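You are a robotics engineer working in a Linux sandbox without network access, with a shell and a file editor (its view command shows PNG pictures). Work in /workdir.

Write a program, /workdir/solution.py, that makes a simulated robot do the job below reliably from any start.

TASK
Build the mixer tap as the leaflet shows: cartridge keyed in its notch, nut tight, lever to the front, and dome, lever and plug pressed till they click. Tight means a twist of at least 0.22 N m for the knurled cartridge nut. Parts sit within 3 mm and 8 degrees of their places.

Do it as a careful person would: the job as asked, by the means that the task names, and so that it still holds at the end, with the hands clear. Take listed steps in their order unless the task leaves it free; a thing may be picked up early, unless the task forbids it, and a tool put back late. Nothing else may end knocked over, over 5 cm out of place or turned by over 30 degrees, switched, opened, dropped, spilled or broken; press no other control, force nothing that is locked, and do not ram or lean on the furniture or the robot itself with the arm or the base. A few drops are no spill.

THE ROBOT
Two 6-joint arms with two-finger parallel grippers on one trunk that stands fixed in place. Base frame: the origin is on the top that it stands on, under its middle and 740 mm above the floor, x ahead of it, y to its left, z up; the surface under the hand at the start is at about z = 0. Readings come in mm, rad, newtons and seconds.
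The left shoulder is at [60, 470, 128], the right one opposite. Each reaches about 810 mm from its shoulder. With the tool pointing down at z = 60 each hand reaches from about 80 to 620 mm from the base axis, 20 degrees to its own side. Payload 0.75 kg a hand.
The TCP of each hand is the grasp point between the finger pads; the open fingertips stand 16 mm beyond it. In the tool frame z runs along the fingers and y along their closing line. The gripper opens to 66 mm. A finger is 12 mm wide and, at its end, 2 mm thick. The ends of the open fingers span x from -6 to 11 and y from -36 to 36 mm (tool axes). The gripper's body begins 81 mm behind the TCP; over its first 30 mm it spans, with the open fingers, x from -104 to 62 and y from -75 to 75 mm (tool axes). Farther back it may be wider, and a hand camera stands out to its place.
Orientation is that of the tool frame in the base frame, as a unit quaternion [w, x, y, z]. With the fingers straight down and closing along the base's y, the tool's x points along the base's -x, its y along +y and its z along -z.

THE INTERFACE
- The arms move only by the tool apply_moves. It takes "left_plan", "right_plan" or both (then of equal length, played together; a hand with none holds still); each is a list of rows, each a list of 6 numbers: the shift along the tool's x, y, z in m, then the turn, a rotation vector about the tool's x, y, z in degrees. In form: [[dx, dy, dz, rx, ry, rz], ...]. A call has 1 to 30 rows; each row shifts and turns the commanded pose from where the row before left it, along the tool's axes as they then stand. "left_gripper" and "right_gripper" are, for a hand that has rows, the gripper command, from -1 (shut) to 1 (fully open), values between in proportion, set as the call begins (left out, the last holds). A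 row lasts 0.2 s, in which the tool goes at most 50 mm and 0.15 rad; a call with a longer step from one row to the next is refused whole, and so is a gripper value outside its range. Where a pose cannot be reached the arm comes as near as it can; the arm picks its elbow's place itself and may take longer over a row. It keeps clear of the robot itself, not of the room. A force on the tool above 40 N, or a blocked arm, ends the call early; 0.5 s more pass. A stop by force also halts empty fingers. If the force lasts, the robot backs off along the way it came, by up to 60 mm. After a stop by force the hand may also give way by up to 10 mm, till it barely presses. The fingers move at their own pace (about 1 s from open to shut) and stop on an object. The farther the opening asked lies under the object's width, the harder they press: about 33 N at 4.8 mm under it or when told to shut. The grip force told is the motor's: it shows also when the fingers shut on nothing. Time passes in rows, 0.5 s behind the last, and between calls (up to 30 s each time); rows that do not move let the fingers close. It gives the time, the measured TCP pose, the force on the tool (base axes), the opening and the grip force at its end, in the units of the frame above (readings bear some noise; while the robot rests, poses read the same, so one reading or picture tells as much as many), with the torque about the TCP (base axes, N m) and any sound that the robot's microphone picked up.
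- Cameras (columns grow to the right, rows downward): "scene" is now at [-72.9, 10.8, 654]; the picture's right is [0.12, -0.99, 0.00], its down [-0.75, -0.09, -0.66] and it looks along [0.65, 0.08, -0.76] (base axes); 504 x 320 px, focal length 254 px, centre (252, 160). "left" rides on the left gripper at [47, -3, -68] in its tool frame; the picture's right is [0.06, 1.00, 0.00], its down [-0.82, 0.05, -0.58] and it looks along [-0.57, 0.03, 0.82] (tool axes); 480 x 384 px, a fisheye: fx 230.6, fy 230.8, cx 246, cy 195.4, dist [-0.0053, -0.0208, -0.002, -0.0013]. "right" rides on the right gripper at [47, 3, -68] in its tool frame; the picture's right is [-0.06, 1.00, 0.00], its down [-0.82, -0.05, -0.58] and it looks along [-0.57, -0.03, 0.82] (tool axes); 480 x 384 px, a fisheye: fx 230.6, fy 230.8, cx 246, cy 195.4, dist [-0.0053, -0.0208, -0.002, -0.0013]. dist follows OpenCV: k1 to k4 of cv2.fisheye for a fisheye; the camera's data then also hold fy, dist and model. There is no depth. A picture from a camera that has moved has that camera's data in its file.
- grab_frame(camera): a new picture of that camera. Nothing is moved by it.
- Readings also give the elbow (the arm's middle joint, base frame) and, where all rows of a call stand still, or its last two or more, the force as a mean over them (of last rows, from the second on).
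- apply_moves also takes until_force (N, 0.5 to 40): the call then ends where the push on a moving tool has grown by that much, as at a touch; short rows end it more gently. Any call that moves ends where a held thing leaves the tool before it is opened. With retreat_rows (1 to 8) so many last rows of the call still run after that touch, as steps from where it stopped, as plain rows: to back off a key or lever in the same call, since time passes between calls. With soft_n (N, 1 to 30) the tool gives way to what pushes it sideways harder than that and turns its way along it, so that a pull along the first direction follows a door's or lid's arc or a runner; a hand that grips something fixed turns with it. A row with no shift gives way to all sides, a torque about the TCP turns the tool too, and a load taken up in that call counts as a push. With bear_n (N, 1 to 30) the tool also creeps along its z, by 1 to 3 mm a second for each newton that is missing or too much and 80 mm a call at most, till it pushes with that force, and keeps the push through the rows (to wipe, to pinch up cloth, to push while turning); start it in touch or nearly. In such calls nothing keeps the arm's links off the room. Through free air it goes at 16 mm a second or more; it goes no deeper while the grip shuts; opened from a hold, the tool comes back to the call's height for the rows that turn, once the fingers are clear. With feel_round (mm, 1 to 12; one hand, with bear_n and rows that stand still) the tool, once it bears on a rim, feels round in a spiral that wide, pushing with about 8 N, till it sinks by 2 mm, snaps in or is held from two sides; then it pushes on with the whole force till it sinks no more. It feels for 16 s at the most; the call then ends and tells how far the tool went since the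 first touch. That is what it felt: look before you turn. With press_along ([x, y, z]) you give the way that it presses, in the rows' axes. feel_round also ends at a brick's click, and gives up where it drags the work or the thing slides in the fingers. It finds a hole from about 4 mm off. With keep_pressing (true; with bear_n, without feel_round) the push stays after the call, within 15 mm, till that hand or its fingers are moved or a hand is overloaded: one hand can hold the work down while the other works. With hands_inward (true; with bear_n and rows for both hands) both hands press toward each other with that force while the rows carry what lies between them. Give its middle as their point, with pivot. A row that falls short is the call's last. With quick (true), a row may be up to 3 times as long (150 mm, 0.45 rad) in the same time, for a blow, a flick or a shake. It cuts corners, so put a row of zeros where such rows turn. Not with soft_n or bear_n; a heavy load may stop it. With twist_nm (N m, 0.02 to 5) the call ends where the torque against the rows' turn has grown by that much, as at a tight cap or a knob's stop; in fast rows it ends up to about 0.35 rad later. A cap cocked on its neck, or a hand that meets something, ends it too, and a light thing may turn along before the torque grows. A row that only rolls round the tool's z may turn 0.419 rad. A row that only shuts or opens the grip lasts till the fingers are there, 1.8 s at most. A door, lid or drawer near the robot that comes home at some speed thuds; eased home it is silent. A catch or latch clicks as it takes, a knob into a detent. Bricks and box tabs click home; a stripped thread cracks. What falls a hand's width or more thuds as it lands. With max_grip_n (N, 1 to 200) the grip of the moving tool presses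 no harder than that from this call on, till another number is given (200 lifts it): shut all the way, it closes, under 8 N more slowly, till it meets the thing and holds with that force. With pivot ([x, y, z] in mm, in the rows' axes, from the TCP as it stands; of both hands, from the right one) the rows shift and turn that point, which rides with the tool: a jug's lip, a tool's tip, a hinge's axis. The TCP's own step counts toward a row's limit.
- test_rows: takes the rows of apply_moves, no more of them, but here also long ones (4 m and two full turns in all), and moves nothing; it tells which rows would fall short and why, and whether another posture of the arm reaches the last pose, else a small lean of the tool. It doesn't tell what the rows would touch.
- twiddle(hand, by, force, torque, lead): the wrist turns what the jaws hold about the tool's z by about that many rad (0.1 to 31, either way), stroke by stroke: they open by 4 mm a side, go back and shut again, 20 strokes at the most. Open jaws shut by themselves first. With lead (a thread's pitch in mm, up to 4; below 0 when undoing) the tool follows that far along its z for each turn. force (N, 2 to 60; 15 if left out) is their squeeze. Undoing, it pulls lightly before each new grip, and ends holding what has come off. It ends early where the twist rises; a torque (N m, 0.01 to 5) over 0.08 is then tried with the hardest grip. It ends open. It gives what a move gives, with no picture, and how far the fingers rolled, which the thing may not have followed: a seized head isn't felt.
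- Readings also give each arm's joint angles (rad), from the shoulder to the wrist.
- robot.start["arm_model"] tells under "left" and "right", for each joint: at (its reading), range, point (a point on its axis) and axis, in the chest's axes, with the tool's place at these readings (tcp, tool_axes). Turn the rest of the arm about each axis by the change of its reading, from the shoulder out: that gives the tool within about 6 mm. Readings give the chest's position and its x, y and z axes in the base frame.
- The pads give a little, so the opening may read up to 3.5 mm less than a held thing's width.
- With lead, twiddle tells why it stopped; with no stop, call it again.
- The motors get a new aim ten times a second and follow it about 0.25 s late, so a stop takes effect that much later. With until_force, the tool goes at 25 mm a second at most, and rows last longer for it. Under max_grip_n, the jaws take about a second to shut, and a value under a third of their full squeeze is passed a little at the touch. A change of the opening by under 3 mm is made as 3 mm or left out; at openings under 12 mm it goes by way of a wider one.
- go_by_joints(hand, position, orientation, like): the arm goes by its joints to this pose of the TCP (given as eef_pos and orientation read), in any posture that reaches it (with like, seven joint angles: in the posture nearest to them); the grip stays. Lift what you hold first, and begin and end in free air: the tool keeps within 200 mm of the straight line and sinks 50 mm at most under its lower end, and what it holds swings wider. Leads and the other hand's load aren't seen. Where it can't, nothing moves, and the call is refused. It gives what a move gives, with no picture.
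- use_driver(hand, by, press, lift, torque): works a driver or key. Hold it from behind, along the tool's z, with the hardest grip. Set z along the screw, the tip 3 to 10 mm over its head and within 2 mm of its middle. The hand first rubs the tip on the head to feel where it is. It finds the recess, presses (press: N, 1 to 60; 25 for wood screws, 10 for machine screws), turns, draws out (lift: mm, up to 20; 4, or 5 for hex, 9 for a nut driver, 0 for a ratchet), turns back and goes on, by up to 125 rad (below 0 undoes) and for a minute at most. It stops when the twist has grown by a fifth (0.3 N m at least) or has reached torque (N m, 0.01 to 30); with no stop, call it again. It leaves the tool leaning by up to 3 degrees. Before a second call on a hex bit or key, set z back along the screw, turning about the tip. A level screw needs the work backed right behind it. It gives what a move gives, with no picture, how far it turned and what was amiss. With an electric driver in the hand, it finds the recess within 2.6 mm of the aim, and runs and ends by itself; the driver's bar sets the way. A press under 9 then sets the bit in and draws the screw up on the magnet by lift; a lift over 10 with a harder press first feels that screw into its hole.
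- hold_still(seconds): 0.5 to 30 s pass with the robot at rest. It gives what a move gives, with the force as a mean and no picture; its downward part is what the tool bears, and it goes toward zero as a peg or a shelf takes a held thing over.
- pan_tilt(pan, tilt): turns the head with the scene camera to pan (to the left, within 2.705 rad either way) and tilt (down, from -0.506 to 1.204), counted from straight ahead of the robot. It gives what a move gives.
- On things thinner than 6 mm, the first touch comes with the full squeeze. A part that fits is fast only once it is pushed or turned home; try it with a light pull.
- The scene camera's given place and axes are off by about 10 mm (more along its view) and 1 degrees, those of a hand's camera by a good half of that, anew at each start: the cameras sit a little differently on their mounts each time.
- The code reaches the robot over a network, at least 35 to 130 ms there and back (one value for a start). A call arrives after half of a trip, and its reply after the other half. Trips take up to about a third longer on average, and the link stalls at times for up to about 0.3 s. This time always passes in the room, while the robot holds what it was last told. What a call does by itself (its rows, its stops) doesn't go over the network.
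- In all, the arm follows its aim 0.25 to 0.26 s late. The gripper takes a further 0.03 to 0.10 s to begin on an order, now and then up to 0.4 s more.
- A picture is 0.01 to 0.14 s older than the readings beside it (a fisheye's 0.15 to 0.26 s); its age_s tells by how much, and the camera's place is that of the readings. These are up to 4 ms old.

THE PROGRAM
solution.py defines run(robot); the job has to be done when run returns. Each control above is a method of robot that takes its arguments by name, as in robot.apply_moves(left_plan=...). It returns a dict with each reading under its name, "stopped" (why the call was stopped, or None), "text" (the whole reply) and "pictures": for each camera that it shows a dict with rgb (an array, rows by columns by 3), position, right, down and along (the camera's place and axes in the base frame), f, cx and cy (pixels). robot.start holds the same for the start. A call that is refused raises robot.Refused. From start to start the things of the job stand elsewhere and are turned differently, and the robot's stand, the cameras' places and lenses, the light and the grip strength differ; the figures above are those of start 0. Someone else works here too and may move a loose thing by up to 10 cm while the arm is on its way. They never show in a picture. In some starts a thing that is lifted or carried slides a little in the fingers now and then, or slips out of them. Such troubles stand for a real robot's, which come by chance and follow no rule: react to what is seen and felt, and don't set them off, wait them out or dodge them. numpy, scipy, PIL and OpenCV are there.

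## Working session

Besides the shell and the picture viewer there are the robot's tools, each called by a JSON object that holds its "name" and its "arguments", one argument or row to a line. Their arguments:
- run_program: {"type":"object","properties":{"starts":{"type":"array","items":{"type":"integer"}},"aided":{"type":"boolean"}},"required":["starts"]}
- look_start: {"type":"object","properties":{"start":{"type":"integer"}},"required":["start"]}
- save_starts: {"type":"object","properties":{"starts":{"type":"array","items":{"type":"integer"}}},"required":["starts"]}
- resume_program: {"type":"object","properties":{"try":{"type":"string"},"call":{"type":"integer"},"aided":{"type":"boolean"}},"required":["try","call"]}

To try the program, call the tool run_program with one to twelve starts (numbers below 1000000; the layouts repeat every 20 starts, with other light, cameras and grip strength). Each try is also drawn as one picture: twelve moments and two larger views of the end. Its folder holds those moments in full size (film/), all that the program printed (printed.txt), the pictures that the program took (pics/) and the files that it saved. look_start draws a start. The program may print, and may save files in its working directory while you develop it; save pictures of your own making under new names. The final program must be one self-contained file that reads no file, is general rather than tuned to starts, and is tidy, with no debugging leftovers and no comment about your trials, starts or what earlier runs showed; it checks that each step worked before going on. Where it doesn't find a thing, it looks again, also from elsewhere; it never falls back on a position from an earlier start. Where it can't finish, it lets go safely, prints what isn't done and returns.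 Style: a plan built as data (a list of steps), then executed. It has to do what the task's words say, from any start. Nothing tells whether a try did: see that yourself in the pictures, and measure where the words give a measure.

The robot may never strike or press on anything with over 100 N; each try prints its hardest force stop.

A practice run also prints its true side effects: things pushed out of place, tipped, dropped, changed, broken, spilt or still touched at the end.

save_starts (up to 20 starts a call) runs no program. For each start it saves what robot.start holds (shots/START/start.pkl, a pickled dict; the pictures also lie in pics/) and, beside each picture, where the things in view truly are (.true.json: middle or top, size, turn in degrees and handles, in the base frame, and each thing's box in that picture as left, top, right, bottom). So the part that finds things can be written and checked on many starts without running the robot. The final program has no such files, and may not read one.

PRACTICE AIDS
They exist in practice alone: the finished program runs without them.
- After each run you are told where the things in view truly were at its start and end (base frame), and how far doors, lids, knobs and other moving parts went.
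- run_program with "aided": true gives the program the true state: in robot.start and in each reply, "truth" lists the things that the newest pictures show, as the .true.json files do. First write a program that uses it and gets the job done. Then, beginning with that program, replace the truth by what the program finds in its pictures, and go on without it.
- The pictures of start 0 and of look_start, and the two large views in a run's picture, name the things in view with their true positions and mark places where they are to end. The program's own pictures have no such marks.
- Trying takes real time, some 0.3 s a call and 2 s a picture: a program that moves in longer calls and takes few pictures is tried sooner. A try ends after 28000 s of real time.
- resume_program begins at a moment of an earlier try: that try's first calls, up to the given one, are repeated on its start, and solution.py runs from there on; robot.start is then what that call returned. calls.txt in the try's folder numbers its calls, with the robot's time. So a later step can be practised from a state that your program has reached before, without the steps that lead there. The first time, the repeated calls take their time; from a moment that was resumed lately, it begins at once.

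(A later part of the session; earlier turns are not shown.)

```bash
cd /workdir; ls -la . src dev runs; wc -l src/*.py; cat src/a_geom.py src/b_view.py
```

```text
.:
total 36
drwxr-xr-x  8 agent agent 4096 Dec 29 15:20 .
drwxr-xr-x 22 root  root  4096 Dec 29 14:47 ..
drwxr-xr-x  3 agent agent 4096 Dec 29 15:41 dev
drwxr-xr-x  2 agent agent 4096 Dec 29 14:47 pics
drwxr-xr-x 13 agent agent 4096 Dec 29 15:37 runs
drwxr-xr-x 22 agent agent 4096 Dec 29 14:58 shots
-rw-r--r--  1 agent agent  740 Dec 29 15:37 solution.py
drwxr-xr-x  2 agent agent 4096 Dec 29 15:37 src
drwxr-xr-x  3 agent agent 4096 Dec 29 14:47 start0

dev:
total 137084
drwxr-xr-x 3 agent agent      4096 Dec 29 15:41 .
drwxr-xr-x 8 agent agent      4096 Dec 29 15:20 ..
drwxr-xr-x 2 agent agent      4096 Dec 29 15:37 __pycache__
-rw-r--r-- 1 agent agent      1921 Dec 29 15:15 ba.py
-rw-r--r-- 1 agent agent      6435 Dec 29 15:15 ba1.pkl
-rw-r--r-- 1 agent agent      2287 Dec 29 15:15 ba1.py
-rw-r--r-- 1 agent agent      4834 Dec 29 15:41 ba2.py
-rwxr-xr-x 1 agent agent        63 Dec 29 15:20 build.sh
-rw-r--r-- 1 agent agent      2367 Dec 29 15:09 cam.py
-rw-r--r-- 1 agent agent     48755 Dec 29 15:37 core.py
-rw-r--r-- 1 agent agent      4154 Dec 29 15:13 edge.py
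-rw-r--r-- 1 agent agent      1495 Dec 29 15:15 err1.py
-rw-r--r-- 1 agent agent      2520 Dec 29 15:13 finger.pkl
-rw-r--r-- 1 agent agent      2426 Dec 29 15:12 fingerfit.py
-rw-r--r-- 1 agent agent      2316 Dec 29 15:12 fingerfit2.py
-rw-r--r-- 1 agent agent      2983 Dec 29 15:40 harness.py
-rw-r--r-- 1 agent agent      1205 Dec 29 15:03 kin.py
-rw-r--r-- 1 agent agent      1644 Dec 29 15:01 lib0.py
-rw-r--r-- 1 agent agent       596 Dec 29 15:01 mont.py
-rw-r--r-- 1 agent agent      1487 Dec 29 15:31 mv.py
-rw-r--r-- 1 agent agent       938 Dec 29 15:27 plot.py
-rw-r--r-- 1 agent agent       701 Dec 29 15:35 prep.py
-rw-r--r-- 1 agent agent      1840 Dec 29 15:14 rectv.py
-rw-r--r-- 1 agent agent      6671 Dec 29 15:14 reg0.pkl
-rw-r--r-- 1 agent agent      1114 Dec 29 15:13 reg0.py
-rw-r--r-- 1 agent agent 140192539 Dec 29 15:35 starts.pkl
-rw-r--r-- 1 agent agent      1043 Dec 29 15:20 t0.py
-rw-r--r-- 1 agent agent       687 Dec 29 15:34 t1.py
-rw-r--r-- 1 agent agent      2472 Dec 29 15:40 vv.py

runs:
total 52
drwxr-xr-x 13 agent agent 4096 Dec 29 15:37 .
drwxr-xr-x  8 agent agent 4096 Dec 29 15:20 ..
drwxr-xr-x  3 agent agent 4096 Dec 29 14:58 002_start4
drwxr-xr-x  4 agent agent 4096 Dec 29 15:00 003_start0
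drwxr-xr-x  4 agent agent 4096 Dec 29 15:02 004_start0
drwxr-xr-x  4 agent agent 4096 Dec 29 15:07 005_start0
drwxr-xr-x  4 agent agent 4096 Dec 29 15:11 006_start1
drwxr-xr-x  4 agent agent 4096 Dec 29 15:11 006_start12
drwxr-xr-x  4 agent agent 4096 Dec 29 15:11 006_start7
drwxr-xr-x  4 agent agent 4096 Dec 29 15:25 007_start0
drwxr-xr-x  4 agent agent 4096 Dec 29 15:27 008_start0
drwxr-xr-x  4 agent agent 4096 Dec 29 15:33 009_start0
drwxr-xr-x  4 agent agent 4096 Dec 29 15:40 010_start0

src:
total 68
drwxr-xr-x 2 agent agent  4096 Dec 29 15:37 .
drwxr-xr-x 8 agent agent  4096 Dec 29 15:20 ..
-rw-r--r-- 1 agent agent  2663 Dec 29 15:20 a_geom.py
-rw-r--r-- 1 agent agent  8814 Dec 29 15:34 b_view.py
-rw-r--r-- 1 agent agent 14671 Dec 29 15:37 c_arm.py
-rw-r--r-- 1 agent agent  2389 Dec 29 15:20 d_parts.py
-rw-r--r-- 1 agent agent  5994 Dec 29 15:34 e_kinds.py
-rw-r--r-- 1 agent agent 14224 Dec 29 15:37 f_job.py
   99 src/a_geom.py
  184 src/b_view.py
  283 src/c_arm.py
   47 src/d_parts.py
  112 src/e_kinds.py
  272 src/f_job.py
  997 total
from collections import namedtuple

import cv2
import numpy as np

UP = np.array([0.0, 0.0, 1.0])


class Trouble(Exception):
    """A step did not work out as planned."""


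# ------------------------------------------------------------------ geometry
# Poses are 4 x 4 matrices in mm. Unless said otherwise they are given in the board
# frame: origin on the table under the tap body, x to the back, y to the left, z up.

def unit(v):
    return v / (np.linalg.norm(v, axis=-1, keepdims=True) + 1e-12)


def wrap(degrees):
    return (degrees + 180) % 360 - 180


def rotation(degrees):
    return cv2.Rodrigues(np.radians(np.asarray(degrees, float)))[0]


def rotation_vector(R):
    skew = np.array([R[2, 1] - R[1, 2], R[0, 2] - R[2, 0], R[1, 0] - R[0, 1]]) / 2
    sine, cosine = np.linalg.norm(skew), (np.trace(R) - 1) / 2
    if cosine < -0.99:
        return np.degrees(cv2.Rodrigues(np.ascontiguousarray(R))[0].ravel())
    return unit(skew) * np.degrees(np.arctan2(sine, cosine))


def pose(place=(0, 0, 0), turn=(0, 0, 0)):
    T = np.eye(4)
    T[:3, :3] = turn if np.ndim(turn) == 2 else rotation(turn)
    T[:3, 3] = place
    return T


def upright(x, y, z, yaw=0.0):
    return pose((x, y, z), (0, 0, yaw))


def hand_pose(place, yaw, lean):
    """Fingers down and leaning towards yaw, the way that the hand's camera looks."""
    return pose(place, rotation((0, 0, yaw)) @ rotation((0, -lean, 0)) @ np.diag([-1.0, 1, -1]))


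def inverse(T):
    return pose(-T[:3, :3].T @ T[:3, 3], T[:3, :3].T)


def carry(T, points):
    return np.asarray(points, float) @ T[:3, :3].T + T[:3, 3]


def nudged(T, step):
    """T shifted by step[:3] (mm) and turned about its own origin by step[3:] (degrees)."""
    return pose(T[:3, 3] + step[:3], rotation(step[3:]) @ T[:3, :3])


def raised(T, height):
    return pose(T[:3, 3] + UP * height, T[:3, :3])


def difference(A, B):
    """The step that nudges B into A."""
    return np.r_[A[:3, 3] - B[:3, 3], rotation_vector(A[:3, :3] @ B[:3, :3].T)]


def yaw_of(T):
    return np.degrees(np.arctan2(T[1, 0], T[0, 0]))


def tilt_of(T):
    return np.degrees(np.arccos(np.clip(T[2, 2], -1, 1)))


def heading(degrees):
    a = np.radians(degrees)
    return np.stack([np.cos(a), np.sin(a), 0 * a], -1)


def grid(*axes):
    return np.stack(np.meshgrid(*axes, indexing="ij"), -1).reshape(-1, len(axes))


def span(half, step):
    return np.arange(-(half // step), half // step + 1) * step


def slopes(function, size):
    """Value and Jacobian at zero of a function of a vector."""
    value = function(np.zeros(size))
    return value, np.stack([function(1e-3 * e) - value for e in np.eye(size)], -1) / 1e-3


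# ------------------------------------------------------------------ outlines
# An outline is an array of edge samples. Each row holds a point, the edge's direction,
# the direction across the edge, and how the colour changes in that direction.

LIGHTER = np.full(3, 0.58)
WARMER = np.array([1.06, 0.0, -1.06])
REDDER = np.array([1.2, -1.2, 0.0])
BESIDE_WHITE = np.array([0.2, -0.4, -1.0])
PLAINER = np.array([-0.4, 0.3, 1.1])
DARKER, COOLER, CHANGED = -LIGHTER, -WARMER, np.zeros(3)


def line(a, b, across, change, count):
    a, b = np.array(a, float), np.array(b, float)
    points = a + (b - a) * ((np.arange(count) + 0.5) / count)[:, None]
    return np.hstack([points, np.tile(np.r_[unit(b - a), across, change], (count, 1))])


def circle(radius, z, change, count, start=0.0, end=360.0):
    out = heading(start + (end - start) * (np.arange(count) + 0.5) / count)
    return np.hstack([radius * out + z * UP, np.cross(UP, out), out, np.tile(change, (count, 1))])


def flanks(radius, eye):
    """Bearings at which the sides of an upright cylinder are seen edge-on from eye."""
    towards = np.degrees(np.arctan2(eye[1], eye[0]))
    half = np.degrees(np.arccos(min(radius / (np.hypot(*eye[:2]) + 1e-9), 1)))
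    return towards - half, towards + half


def far_arc(radius, z, change, count, eye):
    first, second = flanks(radius, eye)
    return circle(radius, z, change, count, second, first + 360)


def near_arc(radius, z, change, count, eye):
    return circle(radius, z, change, count, *flanks(radius, eye))


def sides(radius, low, high, change, count, eye):
    return np.vstack([line(radius * out + low * UP, radius * out + high * UP, out, change, count)
                      for out in heading(np.array(flanks(radius, eye)))])


def rod(a, b, radius, change, count, eye):
    """The two long edges of a round bar from a to b."""
    a, b = np.array(a, float), np.array(b, float)
    across = unit(np.cross(b - a, eye - a))
    return np.vstack([line(a + radius * out, b + radius * out, out, change, count) for out in (across, -across)])


def placed(T, outline):
    turn = T[:3, :3].T
    return np.hstack([carry(T, outline[:, :3]), outline[:, 3:6] @ turn, outline[:, 6:9] @ turn,
                      outline[:, 9:]])


def drum(radius, low, high):
    """Corner points of a cylinder."""
    rim = radius * heading(np.arange(0.0, 360, 15))
    return np.vstack([rim + low * UP, rim + high * UP])


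# ------------------------------------------------------------------ pictures

def pick(image, pixels):
    """Image values at an array of pixel places; zero outside the image."""
    flat = pixels.reshape(-1, 2).astype(np.float32)
    count = len(flat)
    flat = np.vstack([flat, np.zeros((-count % 1024, 2), np.float32)]).reshape(-1, 1024, 2)
    values = cv2.remap(image, flat, None, cv2.INTER_LINEAR)
    return values.reshape(-1, *image.shape[2:])[:count].reshape(pixels.shape[:-1] + image.shape[2:])


def response(step, change):
    """How strongly colour steps go the way that an outline expects."""
    return np.where(np.any(change, -1), (step * change).sum(-1), 0.6 * np.linalg.norm(step, axis=-1))


class View:
    """A picture, its lens, the camera's pose and the pixels that nothing hides."""

    def __init__(self, picture):
        self.rgb = cv2.GaussianBlur(np.asarray(picture["rgb"], np.float32), (0, 0), 0.6)
        self.focal = np.array([picture["f"], picture.get("fy", picture["f"])])
        self.centre = np.array([picture["cx"], picture["cy"]]) - 0.5
        self.fisheye = picture.get("dist")
        axes = np.array([picture["right"], picture["down"], picture["along"]]).T
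        left, _, right = np.linalg.svd(axes)
        self.camera = pose(picture["position"], left @ right)
        rows, columns = np.indices(self.rgb.shape[:2])
        self.clear = np.zeros(rows.shape, np.float32)
        self.clear[3:-3, 3:-3] = 1
        if self.fisheye is not None:
            self.clear[np.hypot(columns - self.centre[0], rows - self.centre[1]) > self.focal[0]] = 0

    def pixels(self, points):
        """Pixel places of points that are given in the camera's frame."""
        off_axis = np.hypot(points[..., 0], points[..., 1]) + 1e-9
        angle = np.minimum(np.arctan2(off_axis, points[..., 2]), 1.5)
        if self.fisheye is None:
            radius = np.tan(angle)
        else:
            radius = angle * np.polyval([*self.fisheye[::-1], 1], angle * angle)
        return points[..., :2] * (radius / off_axis)[..., None] * self.focal + self.centre

    def seen(self, points):
        return self.pixels(carry(inverse(self.camera), points))

    def without(self, solids):
        """The mask of clear pixels, less those that the given convex solids cover."""
        clear = self.clear.copy()
        for corners in solids:
            ahead = carry(inverse(self.camera), corners)
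            ahead = ahead[ahead[:, 2] > 0]
            if len(ahead) > 2:
                cv2.fillConvexPoly(clear, cv2.convexHull(self.pixels(ahead).round().astype(np.int32)), 0)
        return clear

    def project(self, outline):
        """Pixel places and outward normals of an outline given in the camera's frame."""
        points = outline[..., :3]
        places = self.pixels(points)
        along = unit(self.pixels(points + 0.1 * outline[..., 3:6]) - places)
        normals = np.stack([along[..., 1], -along[..., 0]], -1)
        across = self.pixels(points + 0.1 * outline[..., 6:9]) - places
        return places, normals * np.sign((normals * across).sum(-1, keepdims=True))

    def match(self, outline, reach, clear):
        """For each sample: the best edge within reach pixels, its normal, whether there is
        one, and whether the sample is in sight."""
        places, normals = self.project(outline)
        offsets = span(reach + 2.5, 0.5)
        colours = pick(self.rgb, places[:, None] + offsets[:, None] * normals[:, None])
        steps, offsets = colours[:, 4:] - colours[:, :-4], offsets[2:-2]
        strength = response(steps, outline[:, None, 9:])
        peaks = (strength >= np.roll(strength, 1, 1)) & (strength > np.roll(strength, -1, 1))
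        peaks &= (np.abs(offsets) <= reach + 0.5) & (strength > 9)
        best = (peaks * np.minimum(strength, 70) * np.exp(-(offsets / reach) ** 2)).argmax(1)
        # Colour is blurrier than brightness, so the whole step tells the edge's exact place.
        size = np.linalg.norm(steps, axis=-1)
        near = np.abs(offsets - offsets[best][:, None]) <= 1
        top, rows = np.clip((size * near).argmax(1), 1, len(offsets) - 2), np.arange(len(best))
        before, at, after = size[rows, top - 1], size[rows, top], size[rows, top + 1]
        fine = np.clip((before - after) / np.minimum(before - 2 * at + after, -1e-6), -1, 1) / 4
        edges = places + (offsets[top] + fine)[:, None] * normals
        in_sight = pick(clear, places) > 0.99
        return edges, normals, peaks.any(1) & in_sight & (pick(clear, edges) > 0.99), in_sight

    def rate(self, outlines, blur, clear):
        """Edge support, from 0 to 1, for each of many outlines given in the camera's frame."""
        places, normals = self.project(outlines)
        soft = cv2.GaussianBlur(self.rgb, (0, 0), blur)
        steps = pick(soft, places + blur * normals) - pick(soft, places - blur * normals)
        weights = pick(clear, places)
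        support = np.clip(response(steps, outlines[..., 9:]) / 25, -0.3, 1)
        return (support * weights).sum(-1) / (weights.sum(-1) + 0.2 * weights.shape[-1])

    def fit(self, outline_at, spread, reaches, clear, start=None, noise=1.0):
        """Find the parameters whose outline lies on the picture's edges.

        outline_at(parameters) gives the outline in the camera's frame; the parameters are
        expected around zero with the covariance spread."""
        prior = np.linalg.inv(spread)
        values = np.zeros(len(spread)) if start is None else np.array(start, float)
        for reach in reaches:
            edges, normals, found, in_sight = self.match(outline_at(values), reach, clear)

            def misses(step):
                return ((self.pixels(outline_at(values + step)[:, :3]) - edges) * normals).sum(1)

            miss, slope = slopes(misses, len(values))
            for _ in range(4):
                weights = found / (1 + (3 * miss / reach) ** 2) / (noise * max(1, reach / 3)) ** 2
                information = slope.T @ (slope * weights[:, None]) + prior
                step = -np.linalg.solve(information, slope.T @ (weights * miss) + prior @ values)
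                values, miss = values + step, miss + slope @ step
        hits = (found * np.exp(-miss ** 2)).sum()
        return Fit(values, np.linalg.inv(information), hits, hits / max(in_sight.sum(), 1))


Fit = namedtuple("Fit", "values spread hits share")
```

```bash
cd /workdir; cat src/c_arm.py src/d_parts.py
```

```text
# ------------------------------------------------------------------ the arms

JOINTS = [0, 1, 3, 4, 5, 6]
OPEN = 66.0
LEAST_ELBOW = 0.62
# Half the band (rad) in which friction holds each joint, and that band's middle.
FRICTION = np.array([2.5, 18.0, 6.5, 2.5, 3.5, 3.5]) / 1000
SAG = np.array([0.0, -5.0, 0.0, 0.0, 0.0, 0.0]) / 1000
# Outline of a finger as its camera sees it, in the tool frame with the hand shut.
FINGER = np.array([[-20.0, 5.2, -36.1], [-1.3, -0.1, 14.9], [8.55, 0.35, 16.1], [15.5, 18.05, -21.1]])
FINGER_ROOT = np.array([[25.0, 20, -30], [30, 45, -35], [30, 120, -40], [20, 120, -100],
                        [-45, 60, -110], [-38, 9, -85]])
# Scatter of the errors of an arm: joint zeros, its stand, the camera's mount, and the rest.
ARM_ERRORS = np.r_[1.5, 1.5, 1.5, 3, 3, 3, 15, 15, 2, [0.4] * 3, [0.3] * 3, [0.5] * 3, [0.15] * 3]


def finger_points(points, width):
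    return [(points + [0, width / 2, 0]) * [1, side, 1] for side in (1, -1)]


def finger_outline(width):
    """The edges of both fingers in the tool frame."""
    edges = []
    for corners in finger_points(FINGER, width):
        for a, b, count in zip(corners, corners[1:], (24, 5, 20)):
            across = np.cross(b - a, [47, 0, -68] - a) * -np.sign(corners[0, 1])
            edges.append(line(a, b, unit(across), LIGHTER, count))
    return np.vstack(edges)


class Arm:
    """One arm: kinematics, calibration against the board, and friction-aware moves."""

    def __init__(self, robot, side):
        self.robot, self.side = robot, side
        model, chest = robot.start["arm_model"][side], np.array(robot.start["chest position"])
        self.rest = np.array(model["at"])[JOINTS]
        self.limits = np.array(model["range"])[JOINTS] + [0.08, -0.08]
        self.limits[2, 0] = LEAST_ELBOW
        self.pivots = np.array(model["point"])[JOINTS] + chest
        self.axes = unit(np.array(model["axis"])[JOINTS])
        left, _, right = np.linalg.svd(np.array(model["tool_axes"]).T)
        self.tool_at_rest = pose(model["tcp"] + chest, left @ right)
        self.from_base = np.eye(4)
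        self.errors, self.spread = np.zeros(len(ARM_ERRORS)), np.diag(ARM_ERRORS ** 2)
        self.read(robot.start)
        self.mount = inverse(self.chain(self.joints)[0]) @ View(robot.start["pictures"][side]).camera
        self.command, self.last_look = self.joints.copy(), None
        self.lag = np.array([SAG - FRICTION, SAG + FRICTION])

    # -- kinematics

    def chain(self, joints):
        """The tool's pose in the base frame by the motors, and its Jacobian (mm, degrees)."""
        T, pivots, axes = np.eye(4), [], []
        for pivot, axis, angle in zip(self.pivots, self.axes, joints - self.rest):
            pivots.append(carry(T, pivot))
            axes.append(T[:3, :3] @ axis)
            turn = rotation(axis * np.degrees(angle))
            T = T @ pose(pivot - turn @ pivot, turn)
        T, axes = T @ self.tool_at_rest, np.array(axes)
        return T, np.vstack([np.cross(axes, T[:3, 3] - pivots).T, np.degrees(axes).T])

    def tool(self, joints=None, errors=None):
        """Where the tool truly is."""
        joints = self.joints if joints is None else joints
        errors = self.errors if errors is None else errors
        T = self.from_base @ self.chain(joints + np.radians(errors[:6]))[0]
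        return nudged(T, errors[15:] + np.r_[errors[6:9], 0, 0, 0])

    def camera(self, errors=None):
        errors = self.errors if errors is None else errors
        return self.tool(errors=errors) @ nudged(self.mount, errors[9:15])

    def solve(self, target, roll=None):
        """Joint readings that bring the tool to target, or None. The elbow is up; the
        wrist's roll is the one nearest to roll."""
        shifted = nudged(target, -self.errors[15:] - np.r_[self.errors[6:9], 0, 0, 0])
        goal = inverse(self.from_base) @ shifted
        shoulder, elbow, wrist = self.pivots[[1, 2, 4]]
        centre = carry(goal, carry(inverse(self.tool_at_rest), wrist))
        upper, fore, distance = np.linalg.norm([elbow - shoulder, wrist - elbow, centre - shoulder], axis=1)
        if not abs(upper - fore) + 50 < distance < upper + fore - 2:
            return None

        def angle(axis, a, b):
            a, b = a - axis * (a @ axis), b - axis * (b @ axis)
            return np.arctan2(np.cross(a, b) @ axis, a @ b)

        def turn(joint, by):
            return rotation(self.axes[joint] * np.degrees(by))

        bend = np.arccos((distance ** 2 - upper ** 2 - fore ** 2) / (2 * upper * fore))
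        step = np.zeros(6)
        step[0] = angle(self.axes[0], wrist - shoulder, centre - shoulder)
        step[2] = bend - angle(self.axes[2], elbow - shoulder, wrist - elbow)
        folded = elbow - shoulder + turn(2, step[2]) @ (wrist - elbow)
        step[1] = angle(self.axes[1], folded, turn(0, -step[0]) @ (centre - shoulder))
        rest = (turn(0, step[0]) @ turn(1, step[1]) @ turn(2, step[2])).T @ goal[:3, :3] \
            @ self.tool_at_rest[:3, :3].T
        pointing = rest @ self.axes[5]
        step[3] = angle(self.axes[3], self.axes[5], pointing)
        step[4] = angle(self.axes[4], self.axes[5], turn(3, -step[3]) @ pointing)
        step[5] = angle(self.axes[5], self.axes[4], turn(4, -step[4]) @ turn(3, -step[3]) @ rest @ self.axes[4])
        joints = self.rest + step
        T, slope = self.chain(joints)
        joints += np.linalg.solve(slope, difference(goal, T)) - np.radians(self.errors[:6])
        joints[5] = np.radians(wrap(np.degrees(joints[5] - (roll or 0)))) + (roll or 0)
        inside = (joints > self.limits[:, 0]) & (joints < self.limits[:, 1])
        return joints if inside.all() and abs(joints[3]) < 1.5 and joints[4] > 0.3 else None

    # -- readings

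    def read(self, reply):
        """Take in a reply. The tool's place is read more finely than the joints are."""
        joints = np.array(reply[self.side + "_joint angles"])[JOINTS]
        T, slope = self.chain(joints)
        slope, miss = slope[:3], reply[self.side + "_eef_pos"] - T[:3, 3]
        self.joints = joints + np.linalg.solve(slope.T @ slope + 200 ** 2 * np.eye(6), slope.T @ miss)
        self.width = reply[self.side + "_width"]
        force = reply.get(self.side + "_mean force", reply[self.side + "_ft_force"])
        self.force = self.from_base[:3, :3] @ force
        self.reply = reply

    def clicked(self):
        return "click" in self.reply["text"].lower()

    # -- moving

    def play(self, commands, rests=0, **options):
        """Send the motors through a list of joint commands. Tells whether all were played."""
        rows, ends = [], []
        for goal in commands:
            start = ends[-1] if ends else self.command
            step = difference(self.chain(goal)[0], self.chain(start)[0])
            count = int(max(np.linalg.norm(step[:3]) / 32, np.linalg.norm(step[3:]) / 7,
                            np.abs(goal - start).max() / 0.125)) + 1
            for joints in np.linspace(start, goal, count + 1)[1:]:
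                before = self.chain(ends[-1] if ends else self.command)[0]
                row = inverse(before) @ self.chain(joints)[0]
                rows.append([*(row[:3, 3] / 1000), *rotation_vector(row[:3, :3])])
                ends.append(joints)
        rows += [[0.0] * 6] * rests
        ends += [ends[-1] if ends else self.command] * rests
        for first in range(0, len(rows), 30):
            batch = [[float(v) for v in row] for row in rows[first:first + 30]]
            self.read(self.robot.apply_moves(**{self.side + "_plan": batch}, **options))
            if self.reply["stopped"] or "measured one" in self.reply["text"]:
                self.command = self.joints.copy()
                return False
            self.command = ends[first + len(batch) - 1]
        return True

    def follow(self, path, free=True, **options):
        """Move through a list of joint readings, leading each joint by its friction.
        In free air, what is left over corrects the friction bands."""
        commands, before = [], self.joints
        for joints in path:
            motion = joints - before
            drive = np.clip(motion / 0.0012, -1, 1)
            lead = self.lag.mean(0) + drive * (self.lag[1] - self.lag[0]) / 2
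            if np.abs(motion).max() > 0.03:
                commands.append(before + 0.2 * motion + lead)
            commands.append(joints + lead)
            before = joints
        if not self.play(commands, rests=1, **options):
            return False
        if free:
            miss = np.clip(before - self.joints, -FRICTION, FRICTION) * (np.abs(drive) > 0.5)
            self.lag += miss * np.where([drive < 0, drive > 0], 0.5, 0.2)
            half = np.clip((self.lag[1] - self.lag[0]) / 2, 0.6 * FRICTION, 1.3 * FRICTION)
            self.lag = self.lag.mean(0) + [-half, half]
        return True

    def line_to(self, target):
        """Joint readings along the straight way to target."""
        start, path = self.tool(), [self.joints]
        step = difference(target, start)
        count = int(max(np.linalg.norm(step[:3]) / 20, np.linalg.norm(step[3:]) / 6)) + 1
        for k in range(count):
            joints = self.solve(nudged(start, step * (k + 1) / count), path[-1][5])
            if joints is not None:
                path.append(joints)
        if joints is None:
            raise Trouble("a pose is out of reach")
        return path[1:]

    def go(self, target, within=None, **options):
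        """Move straight to target; with within, correct till the tool is that near (mm)."""
        for _ in range(8):
            if not self.follow(self.line_to(target), **options):
                return False
            miss = difference(target, self.tool())
            if within is None or np.linalg.norm(miss * [1, 1, 0.4, 0.7, 0.7, 0.3]) < within:
                break
        return True

    def resync(self):
        """Make the commanded pose known again after a call that moved it by itself."""
        T = self.chain(self.joints + self.lag.mean(0))[0]
        turn = np.radians(rotation_vector(T[:3, :3]))
        half = np.linalg.norm(turn) / 2
        self.command = self.joints + self.lag.mean(0)
        self.read(self.robot.go_by_joints(hand=self.side, position=T[:3, 3].tolist(),
                                          orientation=[float(np.cos(half)), *(np.sin(half) * unit(turn)).tolist()],
                                          like=list(self.reply[self.side + "_joint angles"])))

    def set_grip(self, width, **options):
        self.play([], rests=1, **{self.side + "_gripper": float(2 * width / OPEN - 1)}, **options)

    # -- seeing

    def snap(self):
        """A picture from the hand's camera with the fingers masked out."""
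        view = View(self.robot.grab_frame(camera=self.side)["pictures"][self.side])
        view.camera = self.camera()
        to_camera = inverse(nudged(self.mount, self.errors[9:15]))
        for corners in finger_points(np.vstack([FINGER, FINGER_ROOT]), self.width):
            border = np.linspace(corners, np.roll(corners, -1, 0), 12, axis=1).reshape(-1, 3)
            border = [view.pixels(carry(to_camera, border)).round().astype(np.int32)]
            cv2.fillPoly(view.clear, border, 0)
            cv2.polylines(view.clear, border, True, 0, 5)
        return view

    def find_mount(self, pictures):
        """Find the camera's true place on the hand from (picture, opening) pairs."""
        spread, total = np.diag([5.0, 5, 5, 0.5, 0.5, 0.5]) ** 2, np.zeros(6)
        for number, (picture, width) in enumerate(pictures):
            view, fingers = View(picture), finger_outline(width)

            def outline_at(step):
                return placed(inverse(nudged(self.mount, total + step)), fingers)

            start = np.zeros(6)
            if number == 0:
                shifts = grid(*[span(16, 1.6)] * 3)
                points = outline_at(start)[:, :3] - (shifts @ self.mount[:3, :3])[:, None]
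                places, normals = view.pixels(points), view.project(outline_at(start))[1]
                dark = cv2.GaussianBlur((view.rgb.mean(2) < 75).astype(np.float32), (0, 0), 2)
                contrast = pick(dark, places - 3 * normals) - pick(dark, places + 3 * normals)
                start[:3] = shifts[contrast.mean(1).argmax()]
            fit = view.fit(outline_at, spread, (6, 4, 3, 2, 2), view.clear, start, noise=0.4)
            if fit.share < 0.5:
                raise Trouble(f"the {self.side} camera does not see its fingers")
            total, spread = total + fit.values, fit.spread
        self.mount = nudged(self.mount, total)

    def register(self, view, outline, solids):
        """Fit the camera's pose to an outline of known things and learn the arm's errors."""
        here = self.tool()
        if self.last_look is not None:
            keep = np.exp(-np.linalg.norm(difference(here, self.last_look) * [1, 1, 1, 3, 3, 2]) / 150)
            fade = np.r_[np.ones(15), np.full(6, keep)]
            self.errors = self.errors * fade
            self.spread = self.spread * np.outer(fade, fade) + np.diag((1 - fade ** 2 * 0.97 ** (fade < 1)) * ARM_ERRORS ** 2)
        expected = view.camera = self.camera()
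        _, slope = slopes(lambda step: difference(self.camera(self.errors + step), expected), len(self.errors))
        spread = slope @ self.spread @ slope.T

        def outline_at(step):
            return placed(inverse(nudged(expected, step)), outline)

        start = np.zeros(6)
        if self.last_look is None:
            turns = np.pad(grid(*[span(10, 1.7)] * 3), ((0, 0), (3, 0)))
            support = view.rate(np.array([outline_at(turn)[::2] for turn in turns]), 4, view.clear)
            fits = [view.fit(outline_at, spread, (16, 12, 8, 6, 4, 3, 2), view.clear, turns[k])
                    for k in np.argsort(-support)[:12]]
            start = max(fits, key=lambda fit: fit.hits).values
            view.camera = nudged(expected, start)
        doubt = np.sqrt(np.trace(spread[:3, :3]) + 12 * np.trace(spread[3:, 3:]))
        reaches = (8, 6, 4, 3, 2, 2) if doubt > 3 else (4, 3, 2, 2)
        fit = view.fit(outline_at, spread, reaches, view.without(solids), start, noise=1.5)
        if fit.share < 0.35 or fit.hits < (60 if self.last_look is None else 12):
            view.camera = expected
            return False
        gain = self.spread @ slope.T @ np.linalg.inv(spread)
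        self.errors = self.errors + gain @ fit.values
        self.spread = self.spread - gain @ (spread - fit.spread) @ gain.T
        self.last_look, view.camera, view.fit_info = here, self.camera(), fit
        return True


# ------------------------------------------------------------------ the board and the parts

BOARD_TOP, PLATE_TOP, BODY_TOP, BODY_RADIUS = 12.0, 24.0, 124.0, 21.0


def board_outline(eye):
    """Edges of the board, the body's base plate and its white stripe, as seen from eye."""
    edges = []
    for x, way in ((-75, -1), (185, 1)):
        z = 0 if way * (eye[0] - x) > 0 else BOARD_TOP
        edges.append(line([x, -288, z], [x, 288, z], [way, 0, 0], COOLER, 70))
    for way in (1, -1):
        z = 0 if way * eye[1] > 290 else BOARD_TOP
        edges.append(line([-73, way * 290, z], [183, way * 290, z], [0, way, 0], COOLER, 30))
        z = BOARD_TOP if way * eye[1] > 65 else PLATE_TOP
        edges.append(line([-22, way * 65, z], [22, way * 65, z], [0, way, 0], WARMER, 12))
        edges.append(line([-54, way * 50.3, PLATE_TOP], [-49, way * 50.3, PLATE_TOP], [0, way, 0], DARKER, 3))
    z = BOARD_TOP if eye[0] > 55 else PLATE_TOP
    edges.append(line([55, -33, z], [55, 33, z], [1, 0, 0], WARMER, 16))
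    edges.append(line([-48.4, -48, PLATE_TOP], [-48.4, 48, PLATE_TOP], [1, 0, 0], DARKER, 24))
    if eye[0] < -55:
        edges.append(line([-54.8, -48, PLATE_TOP], [-54.8, 48, PLATE_TOP], [-1, 0, 0], DARKER, 24))
    return np.vstack(edges)


def find_board(view):
    """The board frame's pose in the base frame, from the scene camera, or None."""
    to_camera = inverse(view.camera)
    outline = board_outline(np.array([-300.0, 0, 600]))
    best = []
    for yaw in span(30, 3):
        turned = placed(to_camera @ upright(0, 0, 0, yaw), outline[::3])
        shifts = grid(np.arange(130.0, 480, 10), span(250, 10), [0])
        support = view.rate(turned + np.pad(shifts @ to_camera[:3, :3].T, ((0, 0), (0, 9)))[:, None], 2, view.clear)
        best.append((support.max(), upright(*shifts[support.argmax()], yaw)))
    fits = []
    for _, guess in sorted(best, key=lambda entry: -entry[0])[:3]:
        fit = view.fit(lambda step: placed(to_camera @ nudged(guess, step), outline),
                       np.diag([20.0, 20, 15, 1, 1, 5]) ** 2, (6, 4, 3, 2), view.clear)
        fits.append((fit.share, nudged(guess, fit.values)))
    share, board = max(fits, key=lambda entry: entry[0])
    if share < 0.45:
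        return None
    eye = view.camera[:3, 3]
    return upright(*(eye + (board[:3, 3] - eye) * eye[2] / (eye[2] - board[2, 3])), yaw_of(board))
```

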